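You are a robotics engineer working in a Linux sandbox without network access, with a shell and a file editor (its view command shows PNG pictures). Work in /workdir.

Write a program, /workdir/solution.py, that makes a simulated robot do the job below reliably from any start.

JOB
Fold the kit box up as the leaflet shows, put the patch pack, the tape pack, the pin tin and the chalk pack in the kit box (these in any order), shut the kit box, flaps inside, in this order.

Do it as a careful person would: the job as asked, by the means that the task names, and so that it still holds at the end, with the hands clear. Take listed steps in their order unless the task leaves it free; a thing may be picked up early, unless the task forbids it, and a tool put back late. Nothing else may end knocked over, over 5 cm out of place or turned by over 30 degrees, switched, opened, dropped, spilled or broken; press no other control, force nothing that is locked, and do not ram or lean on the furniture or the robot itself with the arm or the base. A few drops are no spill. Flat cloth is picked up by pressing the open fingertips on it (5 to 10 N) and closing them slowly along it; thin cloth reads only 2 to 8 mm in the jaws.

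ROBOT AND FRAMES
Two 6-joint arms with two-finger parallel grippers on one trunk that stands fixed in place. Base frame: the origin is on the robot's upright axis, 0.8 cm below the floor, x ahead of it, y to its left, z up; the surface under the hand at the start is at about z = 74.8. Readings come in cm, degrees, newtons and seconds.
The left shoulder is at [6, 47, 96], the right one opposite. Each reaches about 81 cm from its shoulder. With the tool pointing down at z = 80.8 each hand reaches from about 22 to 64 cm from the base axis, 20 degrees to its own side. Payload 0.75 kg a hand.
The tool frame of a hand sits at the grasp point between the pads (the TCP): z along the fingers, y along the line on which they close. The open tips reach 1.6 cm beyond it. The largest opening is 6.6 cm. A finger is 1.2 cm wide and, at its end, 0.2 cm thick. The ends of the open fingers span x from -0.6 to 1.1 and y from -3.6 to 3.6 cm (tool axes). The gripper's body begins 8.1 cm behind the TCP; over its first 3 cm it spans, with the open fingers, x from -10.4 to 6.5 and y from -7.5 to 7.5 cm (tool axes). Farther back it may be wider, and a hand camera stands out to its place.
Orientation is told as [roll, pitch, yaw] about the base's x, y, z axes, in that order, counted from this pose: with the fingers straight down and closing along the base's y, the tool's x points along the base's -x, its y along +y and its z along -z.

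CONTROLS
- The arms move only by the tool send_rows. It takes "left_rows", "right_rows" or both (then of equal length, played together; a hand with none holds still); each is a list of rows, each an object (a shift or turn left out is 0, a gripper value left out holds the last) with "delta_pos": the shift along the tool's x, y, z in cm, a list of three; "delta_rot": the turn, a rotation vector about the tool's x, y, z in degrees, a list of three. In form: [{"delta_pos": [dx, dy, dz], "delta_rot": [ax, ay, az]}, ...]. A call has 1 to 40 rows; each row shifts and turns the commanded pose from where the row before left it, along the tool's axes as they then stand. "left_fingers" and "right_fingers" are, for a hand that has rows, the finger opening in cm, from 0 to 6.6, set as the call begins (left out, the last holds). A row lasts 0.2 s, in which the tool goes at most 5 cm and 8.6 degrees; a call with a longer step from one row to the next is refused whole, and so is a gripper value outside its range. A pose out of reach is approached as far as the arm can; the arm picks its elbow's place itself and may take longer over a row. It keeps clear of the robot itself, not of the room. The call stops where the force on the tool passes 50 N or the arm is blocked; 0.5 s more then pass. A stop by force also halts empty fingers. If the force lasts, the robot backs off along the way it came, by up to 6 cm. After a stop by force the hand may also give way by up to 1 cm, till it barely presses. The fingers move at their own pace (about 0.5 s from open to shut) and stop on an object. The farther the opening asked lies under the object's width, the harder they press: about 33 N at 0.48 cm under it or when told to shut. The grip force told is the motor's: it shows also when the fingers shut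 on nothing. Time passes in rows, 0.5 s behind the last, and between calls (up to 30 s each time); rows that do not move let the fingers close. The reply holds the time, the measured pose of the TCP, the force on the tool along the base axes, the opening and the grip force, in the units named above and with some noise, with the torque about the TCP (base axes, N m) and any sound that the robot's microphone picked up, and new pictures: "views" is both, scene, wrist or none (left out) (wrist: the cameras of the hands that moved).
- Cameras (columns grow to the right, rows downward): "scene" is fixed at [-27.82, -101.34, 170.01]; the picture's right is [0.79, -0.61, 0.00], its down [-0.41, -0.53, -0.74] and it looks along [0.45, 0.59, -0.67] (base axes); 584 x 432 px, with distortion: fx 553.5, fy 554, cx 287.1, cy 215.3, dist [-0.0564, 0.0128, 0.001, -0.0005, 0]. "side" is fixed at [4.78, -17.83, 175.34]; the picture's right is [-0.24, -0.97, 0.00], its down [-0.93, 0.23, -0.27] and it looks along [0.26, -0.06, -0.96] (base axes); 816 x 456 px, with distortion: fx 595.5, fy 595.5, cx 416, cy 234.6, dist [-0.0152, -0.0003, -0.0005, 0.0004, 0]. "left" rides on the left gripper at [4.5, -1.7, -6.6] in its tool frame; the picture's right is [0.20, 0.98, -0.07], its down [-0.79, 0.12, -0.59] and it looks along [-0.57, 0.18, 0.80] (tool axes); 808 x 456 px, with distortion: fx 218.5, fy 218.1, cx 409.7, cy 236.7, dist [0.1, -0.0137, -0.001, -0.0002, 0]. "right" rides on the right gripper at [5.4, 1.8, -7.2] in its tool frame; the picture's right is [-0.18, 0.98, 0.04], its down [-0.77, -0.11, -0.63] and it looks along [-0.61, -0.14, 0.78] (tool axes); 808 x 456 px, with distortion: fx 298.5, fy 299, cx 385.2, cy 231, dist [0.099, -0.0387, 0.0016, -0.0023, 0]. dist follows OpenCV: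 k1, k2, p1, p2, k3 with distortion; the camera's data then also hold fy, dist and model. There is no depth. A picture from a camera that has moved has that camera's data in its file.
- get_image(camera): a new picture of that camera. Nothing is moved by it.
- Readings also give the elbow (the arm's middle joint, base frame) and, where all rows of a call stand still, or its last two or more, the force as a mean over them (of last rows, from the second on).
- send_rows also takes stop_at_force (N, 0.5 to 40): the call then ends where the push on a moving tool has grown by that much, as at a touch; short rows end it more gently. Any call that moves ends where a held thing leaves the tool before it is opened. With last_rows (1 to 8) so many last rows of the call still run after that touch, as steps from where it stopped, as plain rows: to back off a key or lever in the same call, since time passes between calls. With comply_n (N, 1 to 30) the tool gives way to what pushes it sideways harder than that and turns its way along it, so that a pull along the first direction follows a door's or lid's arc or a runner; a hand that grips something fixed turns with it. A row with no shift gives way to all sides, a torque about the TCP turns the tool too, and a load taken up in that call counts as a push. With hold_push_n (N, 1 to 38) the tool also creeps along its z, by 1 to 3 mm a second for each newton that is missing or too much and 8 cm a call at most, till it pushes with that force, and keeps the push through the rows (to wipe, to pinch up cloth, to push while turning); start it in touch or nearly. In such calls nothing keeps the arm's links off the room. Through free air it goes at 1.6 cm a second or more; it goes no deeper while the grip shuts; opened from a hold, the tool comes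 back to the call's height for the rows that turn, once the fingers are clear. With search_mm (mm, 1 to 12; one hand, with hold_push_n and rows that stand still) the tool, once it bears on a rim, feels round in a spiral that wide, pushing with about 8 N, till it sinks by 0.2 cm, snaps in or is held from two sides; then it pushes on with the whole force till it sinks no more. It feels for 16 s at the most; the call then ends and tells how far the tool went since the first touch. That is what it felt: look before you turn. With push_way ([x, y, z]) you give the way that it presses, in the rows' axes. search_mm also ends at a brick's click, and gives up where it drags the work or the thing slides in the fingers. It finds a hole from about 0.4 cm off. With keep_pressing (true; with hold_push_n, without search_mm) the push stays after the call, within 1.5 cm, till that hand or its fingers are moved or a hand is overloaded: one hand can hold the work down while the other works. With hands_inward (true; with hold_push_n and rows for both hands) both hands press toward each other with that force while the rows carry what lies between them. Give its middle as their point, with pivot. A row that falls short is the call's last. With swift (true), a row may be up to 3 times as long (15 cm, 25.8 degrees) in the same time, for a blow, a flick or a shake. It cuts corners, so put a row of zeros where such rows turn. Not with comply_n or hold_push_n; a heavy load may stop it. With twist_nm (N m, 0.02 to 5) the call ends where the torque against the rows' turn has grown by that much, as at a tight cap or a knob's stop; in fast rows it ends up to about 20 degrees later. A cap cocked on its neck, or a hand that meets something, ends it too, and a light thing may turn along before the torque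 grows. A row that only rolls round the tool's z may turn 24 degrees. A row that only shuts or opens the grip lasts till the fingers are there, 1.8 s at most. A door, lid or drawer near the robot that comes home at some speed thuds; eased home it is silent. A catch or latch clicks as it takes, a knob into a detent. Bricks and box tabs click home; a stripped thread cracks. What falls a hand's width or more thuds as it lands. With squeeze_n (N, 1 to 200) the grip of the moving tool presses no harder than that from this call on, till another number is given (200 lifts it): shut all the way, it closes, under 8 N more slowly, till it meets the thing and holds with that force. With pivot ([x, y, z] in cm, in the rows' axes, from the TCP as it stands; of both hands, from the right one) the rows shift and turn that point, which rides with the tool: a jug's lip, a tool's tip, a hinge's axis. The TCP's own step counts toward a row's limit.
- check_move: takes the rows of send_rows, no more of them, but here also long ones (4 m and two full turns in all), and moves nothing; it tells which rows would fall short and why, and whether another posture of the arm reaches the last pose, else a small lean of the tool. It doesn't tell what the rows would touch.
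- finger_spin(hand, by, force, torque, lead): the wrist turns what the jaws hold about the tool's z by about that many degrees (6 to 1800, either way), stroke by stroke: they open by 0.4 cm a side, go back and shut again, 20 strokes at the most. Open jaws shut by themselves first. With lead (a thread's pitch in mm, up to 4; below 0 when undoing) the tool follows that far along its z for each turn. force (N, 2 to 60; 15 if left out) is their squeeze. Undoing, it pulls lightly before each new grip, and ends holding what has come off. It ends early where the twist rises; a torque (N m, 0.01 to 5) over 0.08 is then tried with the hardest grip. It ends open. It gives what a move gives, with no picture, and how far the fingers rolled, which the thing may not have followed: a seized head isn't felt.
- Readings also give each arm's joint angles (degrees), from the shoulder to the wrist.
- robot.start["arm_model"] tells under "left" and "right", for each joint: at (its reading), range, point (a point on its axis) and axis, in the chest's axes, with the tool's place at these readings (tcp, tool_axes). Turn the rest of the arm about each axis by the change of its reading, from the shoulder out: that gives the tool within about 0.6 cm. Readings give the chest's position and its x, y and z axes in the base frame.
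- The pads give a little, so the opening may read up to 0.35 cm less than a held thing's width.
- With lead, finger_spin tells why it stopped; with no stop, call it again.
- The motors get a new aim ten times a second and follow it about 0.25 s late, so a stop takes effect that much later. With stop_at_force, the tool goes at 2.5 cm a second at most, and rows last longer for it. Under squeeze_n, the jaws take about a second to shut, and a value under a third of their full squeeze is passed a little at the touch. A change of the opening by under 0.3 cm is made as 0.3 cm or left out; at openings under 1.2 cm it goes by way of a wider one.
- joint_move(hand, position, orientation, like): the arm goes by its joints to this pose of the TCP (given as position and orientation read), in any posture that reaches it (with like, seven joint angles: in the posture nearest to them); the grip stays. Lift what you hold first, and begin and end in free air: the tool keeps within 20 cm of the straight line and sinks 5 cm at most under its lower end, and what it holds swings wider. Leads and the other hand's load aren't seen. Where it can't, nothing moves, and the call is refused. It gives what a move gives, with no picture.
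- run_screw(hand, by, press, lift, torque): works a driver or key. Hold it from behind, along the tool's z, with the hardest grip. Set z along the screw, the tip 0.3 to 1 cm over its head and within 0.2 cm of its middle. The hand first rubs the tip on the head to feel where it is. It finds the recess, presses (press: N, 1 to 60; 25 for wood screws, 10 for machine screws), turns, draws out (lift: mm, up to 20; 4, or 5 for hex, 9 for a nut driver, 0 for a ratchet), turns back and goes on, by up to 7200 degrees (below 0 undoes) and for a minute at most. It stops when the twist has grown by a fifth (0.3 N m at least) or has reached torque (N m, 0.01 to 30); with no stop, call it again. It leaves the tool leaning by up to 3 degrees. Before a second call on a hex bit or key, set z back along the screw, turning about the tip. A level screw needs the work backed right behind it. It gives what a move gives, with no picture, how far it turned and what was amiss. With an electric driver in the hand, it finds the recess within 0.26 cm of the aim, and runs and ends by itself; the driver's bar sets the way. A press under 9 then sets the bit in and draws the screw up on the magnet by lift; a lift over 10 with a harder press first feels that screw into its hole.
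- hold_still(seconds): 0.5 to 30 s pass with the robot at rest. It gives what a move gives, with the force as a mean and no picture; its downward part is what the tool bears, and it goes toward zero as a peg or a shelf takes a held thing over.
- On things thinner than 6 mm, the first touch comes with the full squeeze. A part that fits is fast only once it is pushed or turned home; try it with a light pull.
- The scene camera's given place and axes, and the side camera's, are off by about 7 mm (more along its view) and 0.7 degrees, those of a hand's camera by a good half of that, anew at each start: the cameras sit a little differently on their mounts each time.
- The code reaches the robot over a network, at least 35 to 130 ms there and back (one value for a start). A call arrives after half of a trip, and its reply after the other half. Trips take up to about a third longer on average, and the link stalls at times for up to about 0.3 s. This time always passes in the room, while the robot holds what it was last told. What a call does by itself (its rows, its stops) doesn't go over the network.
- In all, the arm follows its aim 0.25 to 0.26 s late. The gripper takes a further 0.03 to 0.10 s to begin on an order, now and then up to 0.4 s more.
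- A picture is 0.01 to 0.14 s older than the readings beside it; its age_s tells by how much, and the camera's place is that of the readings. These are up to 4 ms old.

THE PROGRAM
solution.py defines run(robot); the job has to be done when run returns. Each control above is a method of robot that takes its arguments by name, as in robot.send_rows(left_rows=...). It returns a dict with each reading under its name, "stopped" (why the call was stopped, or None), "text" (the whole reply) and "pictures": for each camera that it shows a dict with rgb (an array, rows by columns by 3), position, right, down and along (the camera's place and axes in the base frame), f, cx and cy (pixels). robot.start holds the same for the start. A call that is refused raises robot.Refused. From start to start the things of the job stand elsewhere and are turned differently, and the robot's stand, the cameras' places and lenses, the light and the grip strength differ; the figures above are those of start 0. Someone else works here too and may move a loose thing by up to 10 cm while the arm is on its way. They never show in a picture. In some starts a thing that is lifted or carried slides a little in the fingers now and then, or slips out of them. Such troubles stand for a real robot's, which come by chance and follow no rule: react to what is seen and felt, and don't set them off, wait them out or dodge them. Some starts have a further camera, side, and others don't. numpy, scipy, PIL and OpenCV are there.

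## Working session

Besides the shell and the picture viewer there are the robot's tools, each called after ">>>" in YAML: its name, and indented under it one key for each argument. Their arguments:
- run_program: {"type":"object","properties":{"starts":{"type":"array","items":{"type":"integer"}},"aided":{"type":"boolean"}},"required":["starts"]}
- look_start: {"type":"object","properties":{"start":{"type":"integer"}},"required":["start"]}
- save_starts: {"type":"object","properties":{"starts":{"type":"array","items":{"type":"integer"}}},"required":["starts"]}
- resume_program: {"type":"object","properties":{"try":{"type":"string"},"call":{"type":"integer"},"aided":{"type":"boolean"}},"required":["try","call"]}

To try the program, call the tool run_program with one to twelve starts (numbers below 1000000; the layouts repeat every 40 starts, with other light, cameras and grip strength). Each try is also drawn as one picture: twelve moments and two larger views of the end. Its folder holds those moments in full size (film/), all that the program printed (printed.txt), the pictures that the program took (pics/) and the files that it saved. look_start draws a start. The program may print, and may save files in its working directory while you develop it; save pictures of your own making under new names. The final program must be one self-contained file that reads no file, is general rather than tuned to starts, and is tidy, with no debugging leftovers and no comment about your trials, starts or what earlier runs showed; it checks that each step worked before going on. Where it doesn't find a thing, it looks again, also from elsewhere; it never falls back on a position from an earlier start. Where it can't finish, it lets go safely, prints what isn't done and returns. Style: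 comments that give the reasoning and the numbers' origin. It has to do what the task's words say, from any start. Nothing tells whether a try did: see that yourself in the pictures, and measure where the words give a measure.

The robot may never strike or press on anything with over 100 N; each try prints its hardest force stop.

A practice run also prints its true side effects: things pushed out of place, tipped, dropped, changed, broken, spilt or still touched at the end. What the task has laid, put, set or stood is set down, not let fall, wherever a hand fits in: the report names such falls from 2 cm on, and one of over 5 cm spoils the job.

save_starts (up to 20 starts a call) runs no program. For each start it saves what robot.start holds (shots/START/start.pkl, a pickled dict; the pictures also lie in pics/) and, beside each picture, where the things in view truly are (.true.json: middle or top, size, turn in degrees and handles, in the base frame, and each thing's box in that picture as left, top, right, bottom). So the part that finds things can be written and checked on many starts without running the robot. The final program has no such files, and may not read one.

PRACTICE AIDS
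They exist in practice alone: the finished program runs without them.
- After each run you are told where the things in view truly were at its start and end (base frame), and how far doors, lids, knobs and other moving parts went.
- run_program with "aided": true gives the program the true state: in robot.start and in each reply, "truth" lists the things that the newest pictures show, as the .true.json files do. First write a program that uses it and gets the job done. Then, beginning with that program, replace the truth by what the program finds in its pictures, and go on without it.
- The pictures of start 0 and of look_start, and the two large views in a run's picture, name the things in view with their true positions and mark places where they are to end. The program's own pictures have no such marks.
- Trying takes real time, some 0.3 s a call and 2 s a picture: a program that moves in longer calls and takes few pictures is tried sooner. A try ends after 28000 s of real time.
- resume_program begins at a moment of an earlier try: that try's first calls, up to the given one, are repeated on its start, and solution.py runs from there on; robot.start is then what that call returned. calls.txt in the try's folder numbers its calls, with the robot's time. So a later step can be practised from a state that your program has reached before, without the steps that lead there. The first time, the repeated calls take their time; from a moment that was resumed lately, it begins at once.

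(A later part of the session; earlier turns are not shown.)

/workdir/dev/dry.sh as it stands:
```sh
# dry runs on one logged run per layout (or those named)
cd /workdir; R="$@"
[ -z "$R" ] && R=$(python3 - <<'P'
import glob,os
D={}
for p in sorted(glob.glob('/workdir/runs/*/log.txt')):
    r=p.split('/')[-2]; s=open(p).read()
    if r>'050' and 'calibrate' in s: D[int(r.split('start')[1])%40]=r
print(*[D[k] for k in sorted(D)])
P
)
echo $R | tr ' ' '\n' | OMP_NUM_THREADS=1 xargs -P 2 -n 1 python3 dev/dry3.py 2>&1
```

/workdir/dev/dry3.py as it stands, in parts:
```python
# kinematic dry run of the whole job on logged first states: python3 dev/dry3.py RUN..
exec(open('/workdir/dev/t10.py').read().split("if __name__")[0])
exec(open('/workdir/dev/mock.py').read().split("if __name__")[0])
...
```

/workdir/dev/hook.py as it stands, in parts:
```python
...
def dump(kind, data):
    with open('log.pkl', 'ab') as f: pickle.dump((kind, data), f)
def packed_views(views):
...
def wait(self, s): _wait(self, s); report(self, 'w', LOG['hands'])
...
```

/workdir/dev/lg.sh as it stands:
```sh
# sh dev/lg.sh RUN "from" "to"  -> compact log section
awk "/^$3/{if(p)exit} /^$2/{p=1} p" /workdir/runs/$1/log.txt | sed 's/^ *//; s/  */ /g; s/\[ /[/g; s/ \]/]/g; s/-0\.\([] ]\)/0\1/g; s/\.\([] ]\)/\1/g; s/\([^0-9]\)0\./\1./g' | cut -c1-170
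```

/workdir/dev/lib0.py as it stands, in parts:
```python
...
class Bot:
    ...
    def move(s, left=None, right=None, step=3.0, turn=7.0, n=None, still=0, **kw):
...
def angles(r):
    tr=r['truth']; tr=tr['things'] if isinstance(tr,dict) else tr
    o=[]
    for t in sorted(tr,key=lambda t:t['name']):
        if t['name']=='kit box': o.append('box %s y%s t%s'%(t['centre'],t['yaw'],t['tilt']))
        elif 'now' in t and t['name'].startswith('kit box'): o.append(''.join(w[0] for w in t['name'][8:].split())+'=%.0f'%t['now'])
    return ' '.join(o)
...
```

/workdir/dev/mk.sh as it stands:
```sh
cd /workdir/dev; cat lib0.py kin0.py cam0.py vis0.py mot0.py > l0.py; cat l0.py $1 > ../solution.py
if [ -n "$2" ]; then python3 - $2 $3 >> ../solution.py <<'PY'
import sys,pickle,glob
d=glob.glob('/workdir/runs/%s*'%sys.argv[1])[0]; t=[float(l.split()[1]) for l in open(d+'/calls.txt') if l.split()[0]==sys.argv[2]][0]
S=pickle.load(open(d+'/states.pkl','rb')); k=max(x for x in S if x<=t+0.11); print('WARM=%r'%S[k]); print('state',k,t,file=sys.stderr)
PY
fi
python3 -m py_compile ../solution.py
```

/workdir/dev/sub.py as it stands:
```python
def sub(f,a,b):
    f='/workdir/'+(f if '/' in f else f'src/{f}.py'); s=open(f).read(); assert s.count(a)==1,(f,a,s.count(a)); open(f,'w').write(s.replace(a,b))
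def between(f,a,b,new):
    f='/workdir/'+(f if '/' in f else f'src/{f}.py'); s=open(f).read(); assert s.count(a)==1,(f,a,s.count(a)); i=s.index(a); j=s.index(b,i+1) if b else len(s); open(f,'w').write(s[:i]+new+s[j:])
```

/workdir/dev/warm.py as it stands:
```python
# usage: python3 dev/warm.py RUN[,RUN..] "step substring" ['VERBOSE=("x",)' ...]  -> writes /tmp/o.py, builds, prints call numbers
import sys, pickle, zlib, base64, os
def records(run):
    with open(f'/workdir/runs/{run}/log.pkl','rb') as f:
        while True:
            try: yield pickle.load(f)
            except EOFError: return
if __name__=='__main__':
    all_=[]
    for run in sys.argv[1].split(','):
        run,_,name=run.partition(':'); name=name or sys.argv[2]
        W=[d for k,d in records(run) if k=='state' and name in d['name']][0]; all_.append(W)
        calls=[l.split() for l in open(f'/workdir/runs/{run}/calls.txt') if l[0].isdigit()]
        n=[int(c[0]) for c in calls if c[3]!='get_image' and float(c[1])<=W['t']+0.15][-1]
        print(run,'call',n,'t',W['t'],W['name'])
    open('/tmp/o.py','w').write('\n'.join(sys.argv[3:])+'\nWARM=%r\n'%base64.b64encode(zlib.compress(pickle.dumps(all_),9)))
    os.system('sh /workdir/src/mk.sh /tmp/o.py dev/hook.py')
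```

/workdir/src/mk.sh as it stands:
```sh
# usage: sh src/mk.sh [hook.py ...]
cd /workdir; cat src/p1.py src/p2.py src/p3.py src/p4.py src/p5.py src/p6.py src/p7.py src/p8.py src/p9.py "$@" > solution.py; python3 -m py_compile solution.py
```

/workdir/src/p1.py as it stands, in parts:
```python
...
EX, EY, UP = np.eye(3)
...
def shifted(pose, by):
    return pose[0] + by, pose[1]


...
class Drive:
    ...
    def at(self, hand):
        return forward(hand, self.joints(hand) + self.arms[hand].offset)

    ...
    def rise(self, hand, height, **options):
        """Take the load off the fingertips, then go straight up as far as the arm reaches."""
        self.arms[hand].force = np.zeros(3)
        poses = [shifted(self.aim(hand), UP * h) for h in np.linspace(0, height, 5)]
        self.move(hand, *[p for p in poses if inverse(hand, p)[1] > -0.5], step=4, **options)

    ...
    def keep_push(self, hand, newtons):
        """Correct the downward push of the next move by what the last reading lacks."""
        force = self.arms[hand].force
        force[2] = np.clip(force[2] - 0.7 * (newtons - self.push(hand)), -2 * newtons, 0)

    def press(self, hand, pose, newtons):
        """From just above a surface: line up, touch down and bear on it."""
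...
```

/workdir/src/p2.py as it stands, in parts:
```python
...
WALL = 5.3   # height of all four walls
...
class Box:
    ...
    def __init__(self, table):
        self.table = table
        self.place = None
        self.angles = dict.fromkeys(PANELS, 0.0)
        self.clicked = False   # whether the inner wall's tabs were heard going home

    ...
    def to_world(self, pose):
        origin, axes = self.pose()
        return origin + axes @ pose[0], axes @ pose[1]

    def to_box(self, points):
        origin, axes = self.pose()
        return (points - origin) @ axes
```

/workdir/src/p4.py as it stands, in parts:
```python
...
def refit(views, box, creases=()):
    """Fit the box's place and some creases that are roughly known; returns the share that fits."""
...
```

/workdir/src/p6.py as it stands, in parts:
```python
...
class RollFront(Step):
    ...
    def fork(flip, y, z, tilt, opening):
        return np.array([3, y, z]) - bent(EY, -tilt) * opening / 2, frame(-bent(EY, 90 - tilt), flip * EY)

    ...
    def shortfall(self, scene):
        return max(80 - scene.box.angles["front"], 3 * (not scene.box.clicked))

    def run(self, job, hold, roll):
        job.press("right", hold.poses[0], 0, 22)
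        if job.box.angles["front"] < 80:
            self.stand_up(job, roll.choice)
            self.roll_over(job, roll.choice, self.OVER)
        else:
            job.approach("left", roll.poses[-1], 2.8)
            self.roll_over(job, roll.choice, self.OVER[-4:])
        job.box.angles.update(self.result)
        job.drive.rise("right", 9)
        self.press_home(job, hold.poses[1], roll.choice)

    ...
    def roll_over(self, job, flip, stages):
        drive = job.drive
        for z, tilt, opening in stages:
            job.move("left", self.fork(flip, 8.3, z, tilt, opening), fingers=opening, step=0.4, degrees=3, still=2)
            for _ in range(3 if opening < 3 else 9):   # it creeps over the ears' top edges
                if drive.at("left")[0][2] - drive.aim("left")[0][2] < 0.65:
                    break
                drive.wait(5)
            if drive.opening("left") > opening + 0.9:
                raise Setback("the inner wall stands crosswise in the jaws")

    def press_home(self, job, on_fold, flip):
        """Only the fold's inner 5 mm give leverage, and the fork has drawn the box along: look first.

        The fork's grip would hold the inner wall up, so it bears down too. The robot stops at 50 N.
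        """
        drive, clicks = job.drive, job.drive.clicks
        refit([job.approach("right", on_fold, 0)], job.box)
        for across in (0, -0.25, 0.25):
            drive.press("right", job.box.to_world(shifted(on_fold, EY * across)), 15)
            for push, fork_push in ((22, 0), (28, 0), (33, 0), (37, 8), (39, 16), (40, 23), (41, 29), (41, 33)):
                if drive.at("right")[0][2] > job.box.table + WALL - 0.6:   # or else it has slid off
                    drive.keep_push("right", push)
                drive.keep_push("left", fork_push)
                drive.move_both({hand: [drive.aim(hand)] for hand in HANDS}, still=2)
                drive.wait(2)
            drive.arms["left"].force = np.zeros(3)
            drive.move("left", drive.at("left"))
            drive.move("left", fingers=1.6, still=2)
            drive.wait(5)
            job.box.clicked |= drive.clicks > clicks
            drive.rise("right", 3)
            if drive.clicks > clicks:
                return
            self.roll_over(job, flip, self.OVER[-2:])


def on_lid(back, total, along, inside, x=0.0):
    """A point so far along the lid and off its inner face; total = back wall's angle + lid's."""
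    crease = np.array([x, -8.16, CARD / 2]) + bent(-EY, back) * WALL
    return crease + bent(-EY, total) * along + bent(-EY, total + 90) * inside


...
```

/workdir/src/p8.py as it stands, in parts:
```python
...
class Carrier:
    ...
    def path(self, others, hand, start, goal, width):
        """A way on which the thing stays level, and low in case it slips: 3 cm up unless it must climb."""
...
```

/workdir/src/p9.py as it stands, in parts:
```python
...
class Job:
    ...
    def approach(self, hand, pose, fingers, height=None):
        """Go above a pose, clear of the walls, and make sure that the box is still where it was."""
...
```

```bash
cd /workdir; cat > /tmp/e.py <<'E'
import sys; sys.path.insert(0,'/workdir/dev')
from sub import *
sub('p2','self.clicked = False   # whether the inner wall\'s tabs were heard going home','self.locked = False   # whether the inner wall\'s tabs have clicked and were pressed home')
sub('p6','3 * (not scene.box.clicked))','3 * (not scene.box.locked))')
sub('p6','''        if job.box.angles["front"] < 80:
            self.stand_up''','''        if job.box.angles["front"] < 80:
            job.drive.clicks = 0
            self.stand_up''')
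sub('p6','''        for z, tilt, opening in stages:
            job.move("left", self.fork(flip, 8.3, z, tilt, opening), fingers=opening, step=0.4, degrees=3, still=2)
''','''        for z, tilt, opening in stages:
            job.move("left", self.fork(flip, 8.3, z, tilt, opening), fingers=opening, step=0.4, degrees=3, still=2,
                     squeeze_n=200 if opening > 1 else 7)   # a hard grip on both walls would hold the inner one up
''')
between('p6','    def press_home(','\n\ndef on_lid','''    def press_home(self, job, on_fold, flip):
        """Only the fold's inner 5 mm give leverage; a new look and the fork's place both tell where they are.

        The tabs click at 20 to 33 N and are fully home by 36 N. The robot stops at 50 N.
        """
        drive, box, across = job.drive, job.box, 0

        def tip(hand):
            return box.to_box(drive.at(hand)[0])

        for _ in range(3):
            refit([job.approach("right", on_fold, 0)], box)
            aim = shifted(on_fold, EY * (across + (tip("left")[1] - 0.12 - on_fold[0][1]) / 2))
            drive.press("right", box.to_world(aim), 15)
            for push in (22, 28, 33, 36, 39, 41, 41):
                drive.keep_push("right", push)
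                drive.move("right", still=2)
                drive.wait(2)
                slid_off = tip("right")[2] < WALL - 0.6
                if slid_off or drive.clicks and push > 35:
                    break
            across += 0.25 if slid_off and tip("right")[1] < aim[0][1] else -0.25
            drive.move("left", fingers=1.6, still=2)
            drive.wait(5)
            box.locked = drive.clicks > 0 and push > 30
            drive.rise("right", 3)
            if box.locked:
                return
            self.roll_over(job, flip, self.OVER[-2:])
''')
sub('dev/hook.py',"""    with open('log.pkl', 'ab') as f: pickle.dump((kind, data), f)""","""    for name in ['log.pkl'] + ['state.pkl'] * (kind == 'state'):
        with open(name, 'ab') as f: pickle.dump((kind, data), f)""")
sub('dev/warm.py',"""    with open(f'/workdir/runs/{run}/log.pkl','rb') as f:""","""    p=f'/workdir/runs/{run}/log.pkl'
    with open(p if os.path.exists(p) else p.replace('log.pkl','state.pkl'),'rb') as f:""")
E
python3 /tmp/e.py; grep -n "^WALL\|WALL =" src/*.py; sh dev/lg.sh 086_start142 locking "folding up the near wing" | tail -42 | cut -c1-120; cat dev/dry3.py
```

```text
src/p2.py:4:WALL = 5.3   # height of all four walls
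m l [2.9 7.5 1.6] e[0 -.1 -.1] F[1 0 2] w.91/4 t-.3 r [-7.2 7.8 5.5] e[-.2 0 -.3] F[2 6 34] w.00/16 t15.1 
w l [2.9 7.5 1.6] e[-.1 -.1 -.1] F[1 -1 0] w.91/4 t-.3 r [-7.2 7.8 5.5] e[-.2 0 -.3] F[1 3 35] w.00/16 t15.1 
m l [2.7 7.7 1] e[-.3 .1 -.7] F[3 -4 5] w.94/4 t.2 r [-7.2 7.8 5.5] e[-.2 .1 -.3] F[1 4 39] w.00/16 t15.1 ri=60
w l [2.7 7.7 .9] e[-.3 .1 -.8] F[3 -4 5] w.93/4 t.3 r [-7.2 7.8 5.5] e[-.2 .1 -.3] F[1 5 40] w.00/15 t15.1 
m l [2.4 7.9 .4] e[-.5 .3 -1.3] F[2 -4 12] w.93/11 t.7 r [-7.2 7.8 5.5] e[-.2 .1 -.3] F[0 0 40] w.00/16 t15.1 
w l [2.4 7.9 .4] e[-.5 .3 -1.3] F[3 -2 13] w.91/11 t.7 r [-7.2 7.8 5.5] e[-.2 .1 -.3] F[-1 0 41] w.00/16 t15.1 
m l [2.4 7.9 .4] e[-.5 .3 -1.3] F[3 -4 22] w.91/12 t.7 r [-7.2 7.8 5.5] e[-.2 .1 -.3] F[0 0 39] w.00/16 t15.1 
w l [2.4 7.9 .4] e[-.5 .3 -1.3] F[4 -4 22] w.91/11 t.7 r [-7.2 7.8 5.5] e[-.2 .1 -.3] F[0 1 40] w.00/16 t15.1 
m l [2.4 7.9 .3] e[0 0 0] F[-4 3 8] w.91/11 t.7 
m l [2.5 7.9 .3] e[.1 0 0] F[-1 0 7] w1.60/0 t.7 
w l [2.5 7.9 .4] e[.1 0 0] F[-1 0 8] w1.62/0 t.6 
m r [-7.2 7.6 8.7] e[-.2 -.2 -.1] F[0 0 -3] w.00/15 t14.8 
m l [2.9 7.5 1.5] e[-.1 0 -.2] F[1 -2 -3] w1.65/1 t.4 ri=52
m l [2.9 8 1.4] e[-.1 .1 -.3] F[4 -4 -3] w.91/5 t.4 ri=59
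m r [-7.2 7.5 6.5] e[-.2 0 0] F[0 1 2] w.00/15 t14.9 
m r [-7.1 7.5 5.8] e[-.1 0 0] F[1 1 3] w.00/16 t15.0 
m r [-7.1 7.5 5.8] e[-.1 0 -.1] F[-2 -1 13] w.00/16 t15.1 
m l [3 8.1 1.4] e[0 .2 -.3] F[5 -4 -3] w.90/4 t.4 r [-7.1 7.5 5.7] e[-.1 0 -.1] F[-1 -1 16] w.00/16 t15.0 
w l [3 8.1 1.4] e[0 .2 -.3] F[5 -4 -3] w.90/4 t.4 r [-7.1 7.5 5.7] e[-.1 0 -.1] F[-1 -1 15] w.00/16 t15.0 
m l [3 8.1 1.4] e[0 .2 -.3] F[4 -3 -3] w.90/4 t.4 r [-7.1 7.5 5.7] e[-.1 0 -.2] F[-2 -3 21] w.00/16 t15.0 ri=66 in=113
w l [3 8.1 1.4] e[0 .2 -.3] F[4 -5 -3] w.90/5 t.4 r [-7.1 7.4 5.7] e[-.1 -.1 -.2] F[-2 -3 21] w.00/17 t14.9 ri=71 in=108
[1368] heard: click, click
m l [3.1 8.1 1.4] e[.1 .2 -.3] F[6 -4 -4] w.91/4 t.4 r [-7 7.4 5.6] e[0 -.1 -.3] F[-2 -2 24] w.00/16 t15.1 ri=80 in=99
w l [3.1 8.1 1.4] e[.1 .2 -.3] F[5 -5 -4] w.90/4 t.4 r [-7 7.4 5.6] e[0 -.1 -.3] F[-2 -2 26] w.00/15 t15.1 
m l [3.1 8.1 1.4] e[.1 .2 -.3] F[2 -2 -2] w.90/5 t.4 r [-7 7.4 5.6] e[0 -.1 -.3] F[0 1 28] w.00/16 t14.9 
w l [3.1 8.1 1.4] e[.1 .2 -.3] F[3 -2 -3] w.90/4 t.4 r [-7 7.4 5.6] e[0 -.1 -.3] F[0 1 27] w.00/16 t14.9 
m l [3 8.2 1.3] e[0 .3 -.4] F[3 -3 1] w.91/4 t.4 r [-7 7.4 5.5] e[0 -.1 -.3] F[-1 -2 32] w.00/16 t14.9 
w l [3 8.2 1.3] e[0 .3 -.4] F[3 -2 0] w.91/5 t.5 r [-7 7.4 5.5] e[0 -.1 -.4] F[0 0 32] w.00/16 t14.9 ri=86 in=94
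m l [2.6 8.6 .4] e[-.4 .7 -1.3] F[2 -2 3] w.91/5 t1.0 r [-7 7.3 5.3] e[0 -.2 -.6] F[1 2 33] w.00/16 t14.7 ri=93 in=86
w l [2.6 8.6 .4] e[-.4 .7 -1.3] F[2 -3 3] w.91/5 t1.0 r [-7 7.3 5.3] e[0 -.2 -.6] F[0 0 34] w.00/16 t14.7 
m l [2.6 8.6 .4] e[-.4 .7 -1.3] F[3 -1 16] w.91/5 t1.0 r [-7 7.3 5.3] e[0 -.2 -.6] F[1 5 37] w.00/15 t14.9 
w l [2.6 8.6 .4] e[-.4 .7 -1.3] F[2 -1 17] w.91/4 t1.0 r [-7 7.3 5.3] e[0 -.2 -.6] F[1 3 38] w.00/16 t14.9 
m l [2.6 8.7 .4] e[-.4 .8 -1.3] F[1 -2 23] w.91/4 t1.0 r [-7 7.3 5.3] e[0 -.2 -.6] F[1 4 38] w.00/16 t14.7 
w l [2.6 8.7 .4] e[-.4 .8 -1.3] F[3 -2 23] w.91/5 t1.0 r [-7 7.3 5.3] e[0 -.2 -.6] F[0 3 38] w.00/15 t14.6 
m l [2.6 8.6 .4] e[0 0 0] F[-2 1 10] w.91/5 t1.0 
m l [2.7 8.7 .4] e[0 .1 0] F[-3 2 10] w1.57/0 t1.1 
w l [2.7 8.7 .4] e[0 .1 0] F[-1 1 10] w1.57/0 t1.1 
m r [-6.9 7.3 8.8] e[.1 -.2 0] F[0 1 -2] w.00/16 t15.0 
m r [-6.9 7.4 14] e[.1 -.1 0] F[1 1 -3] w.00/16 t14.9 
m l [3 8.8 .4] e[.3 .2 0] F[-2 3 9] w6.58/0 t.9 
m l [2.7 8.8 13.8] e[.1 .2 -.2] F[1 -1 -2] w6.59/0 t1.1 
[1418] look .67 [38.5 2.6 2] d[.6 -1.5 1.8] fr=88(89) ri=88(92) in=99(86) fs=88(89) ns=91(89) |
# kinematic dry run of the whole job on logged first states: python3 dev/dry3.py RUN..
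exec(open('/workdir/dev/t10.py').read().split("if __name__")[0])
exec(open('/workdir/dev/mock.py').read().split("if __name__")[0])
JOINT_BAND=JOINT_BAND_PER_LOAD=JOINT_GIVE=JOINT_SAG=np.zeros(6)
seems_moved=lambda *a:False; track=refit=lambda *a:1
_close=Carrier.close_in
def close_in(self):
    p=_close(self); print(' %s%.0f%s'%(p.hand[0].upper(),p.strain,'' if self.level>self.scene.box.table else '>%d,%d'%tuple(p.target[:2]))); return p
Carrier.close_in=close_in
_ready=Job.make_ready
def make_ready(self,step):
    _ready(self,step); s=self.planner.options[step].best(self.box.place)[1]
    if s>8: print(' !%d'%s)
Job.make_ready=make_ready
def surveyed(run):
    import hashlib
    f='/tmp/sv_%s_%s.pkl'%(run,hashlib.md5((open('/workdir/src/p3.py').read()+open('/workdir/src/p4.py').read()).encode()).hexdigest()[:6])
    if not os.path.exists(f):
        d=next(d for k,d in records(run) if k=='find' and len(d['views'])>15); V,box,A=unpack(d); S=Scene(); S.box=box; S.map(V)
        bad=[n for n in SIZES if n not in S.things or n in d['truth'] and norm((S.things[n].middle-d['truth'][n]['centre'])[:2])>1.8]
        if bad: print(run,'MISFOUND',bad)
        pickle.dump(dict(box=box.__dict__,things={n:tuple(t) for n,t in S.things.items()},room=S.room.__dict__),open(f,'wb'))
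    return pickle.load(open(f,'rb'))
def dry(run):
    global print,View
    st=int(run.split('start')[1]); S=surveyed(run)
    m=Mock(st%40); job=Job(m); job.scene.box.__dict__.update(S['box']); job.scene.things={n:Thing(*t) for n,t in S['things'].items()}; job.scene.room=Room.__new__(Room); job.scene.room.__dict__.update(S['room']); job.box.clicked=True; job.scene.find=lambda *a,**k:list(SIZES); job.scene.map=lambda v:0
    View=lambda *a:None; job.calibrated_views=lambda:[1]; d=job.drive
    d.push=lambda h:-d.arms[h].force[2]/0.7
    def opening(h):
        w=d.reply[h+'_opening']; f=sys._getframe(1)
        while f and f.f_code.co_name=='<listcomp>': f=f.f_back
        if w<0.3 and f.f_code.co_name=='lever': return 6.2
        if w<0.3 and 'width' in f.f_locals: return f.f_locals['width']
        return w
    d.opening=opening; t0=time.time(); out=[]; pr=print; print=lambda *a:out.append(' '.join(map(str,a)))
    try: job.run()
    except Setback as e: print('  FAIL',e)
    print=pr
    import re
    s=''.join(o.strip()+' ' if o.startswith(' ') else '<'+''.join(x[:2] for x in o.split()[-2:])+'>' for o in out)
    s=re.sub(r'moving the box to \[(.*?)\]',lambda m:'M(%s)'%','.join(str(int(float(x))) for x in m[1].split(',')),s); s=re.sub(r'setting the (\w\w)\w* \w* aside ',r'\1:',s); s=re.sub(r'(<\w*>)+(<\w*>)',r'\2',s)
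    print(st,'t%d cpu%d'%(m.t,time.time()-t0),s[:420],flush=True); return job
if __name__=='__main__':
    for run in sys.argv[1:]: dry(run)
```

```bash
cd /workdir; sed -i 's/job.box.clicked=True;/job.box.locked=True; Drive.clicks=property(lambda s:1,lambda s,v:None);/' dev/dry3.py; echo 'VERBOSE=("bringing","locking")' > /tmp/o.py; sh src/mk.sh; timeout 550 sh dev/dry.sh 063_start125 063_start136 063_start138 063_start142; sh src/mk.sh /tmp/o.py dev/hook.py
```

```text
125 t1339 cpu29 <fasi>ch:L3>56,21 <thin>M(36,-10,30) <frea>pa:L2>48,23 M(42,0,-7) <thli>M(38,2,15) <tapa>L1 <piti>L2 <papa>L1 <chpa>L1 <wiin>M(36,-10,-30) <thli>
136 t1356 cpu31 <baea>pi:L2>32,23 ch:L5>32,49 pa:L8>32,57 M(40,-4,7) <fawi>M(40,-4,-15) <thli>M(38,2,15) <tapa>L1 <piti>L2 <papa>L2 <chpa>L2 <wiin>M(36,-10,-30) <thli>
142 t1368 cpu33 <fasi>pi:L2>56,21 ch:L5>46,27 <nesi>M(40,-18,7) <baea>ta:L3>40,35 M(40,2,0) <thli>M(38,2,15) <tapa>L2 <piti>L2 <papa>L2 <chpa>L1 <wiin>M(36,-10,-30) <thli>
138 t1426 cpu39 <fasi>ta:R12>28,5 <nesi>M(38,-28,-7) <baea>ch:L4>44,33 pa:L4>34,35 ta:L9>42,57 M(38,0,-7) <newi>M(38,6,0) <thtu>M(30,-2,0) <tapa>L2 <piti>L2 <papa>L3 <chpa>L2 <wiin>M(34,-10,-22) <thli>
```

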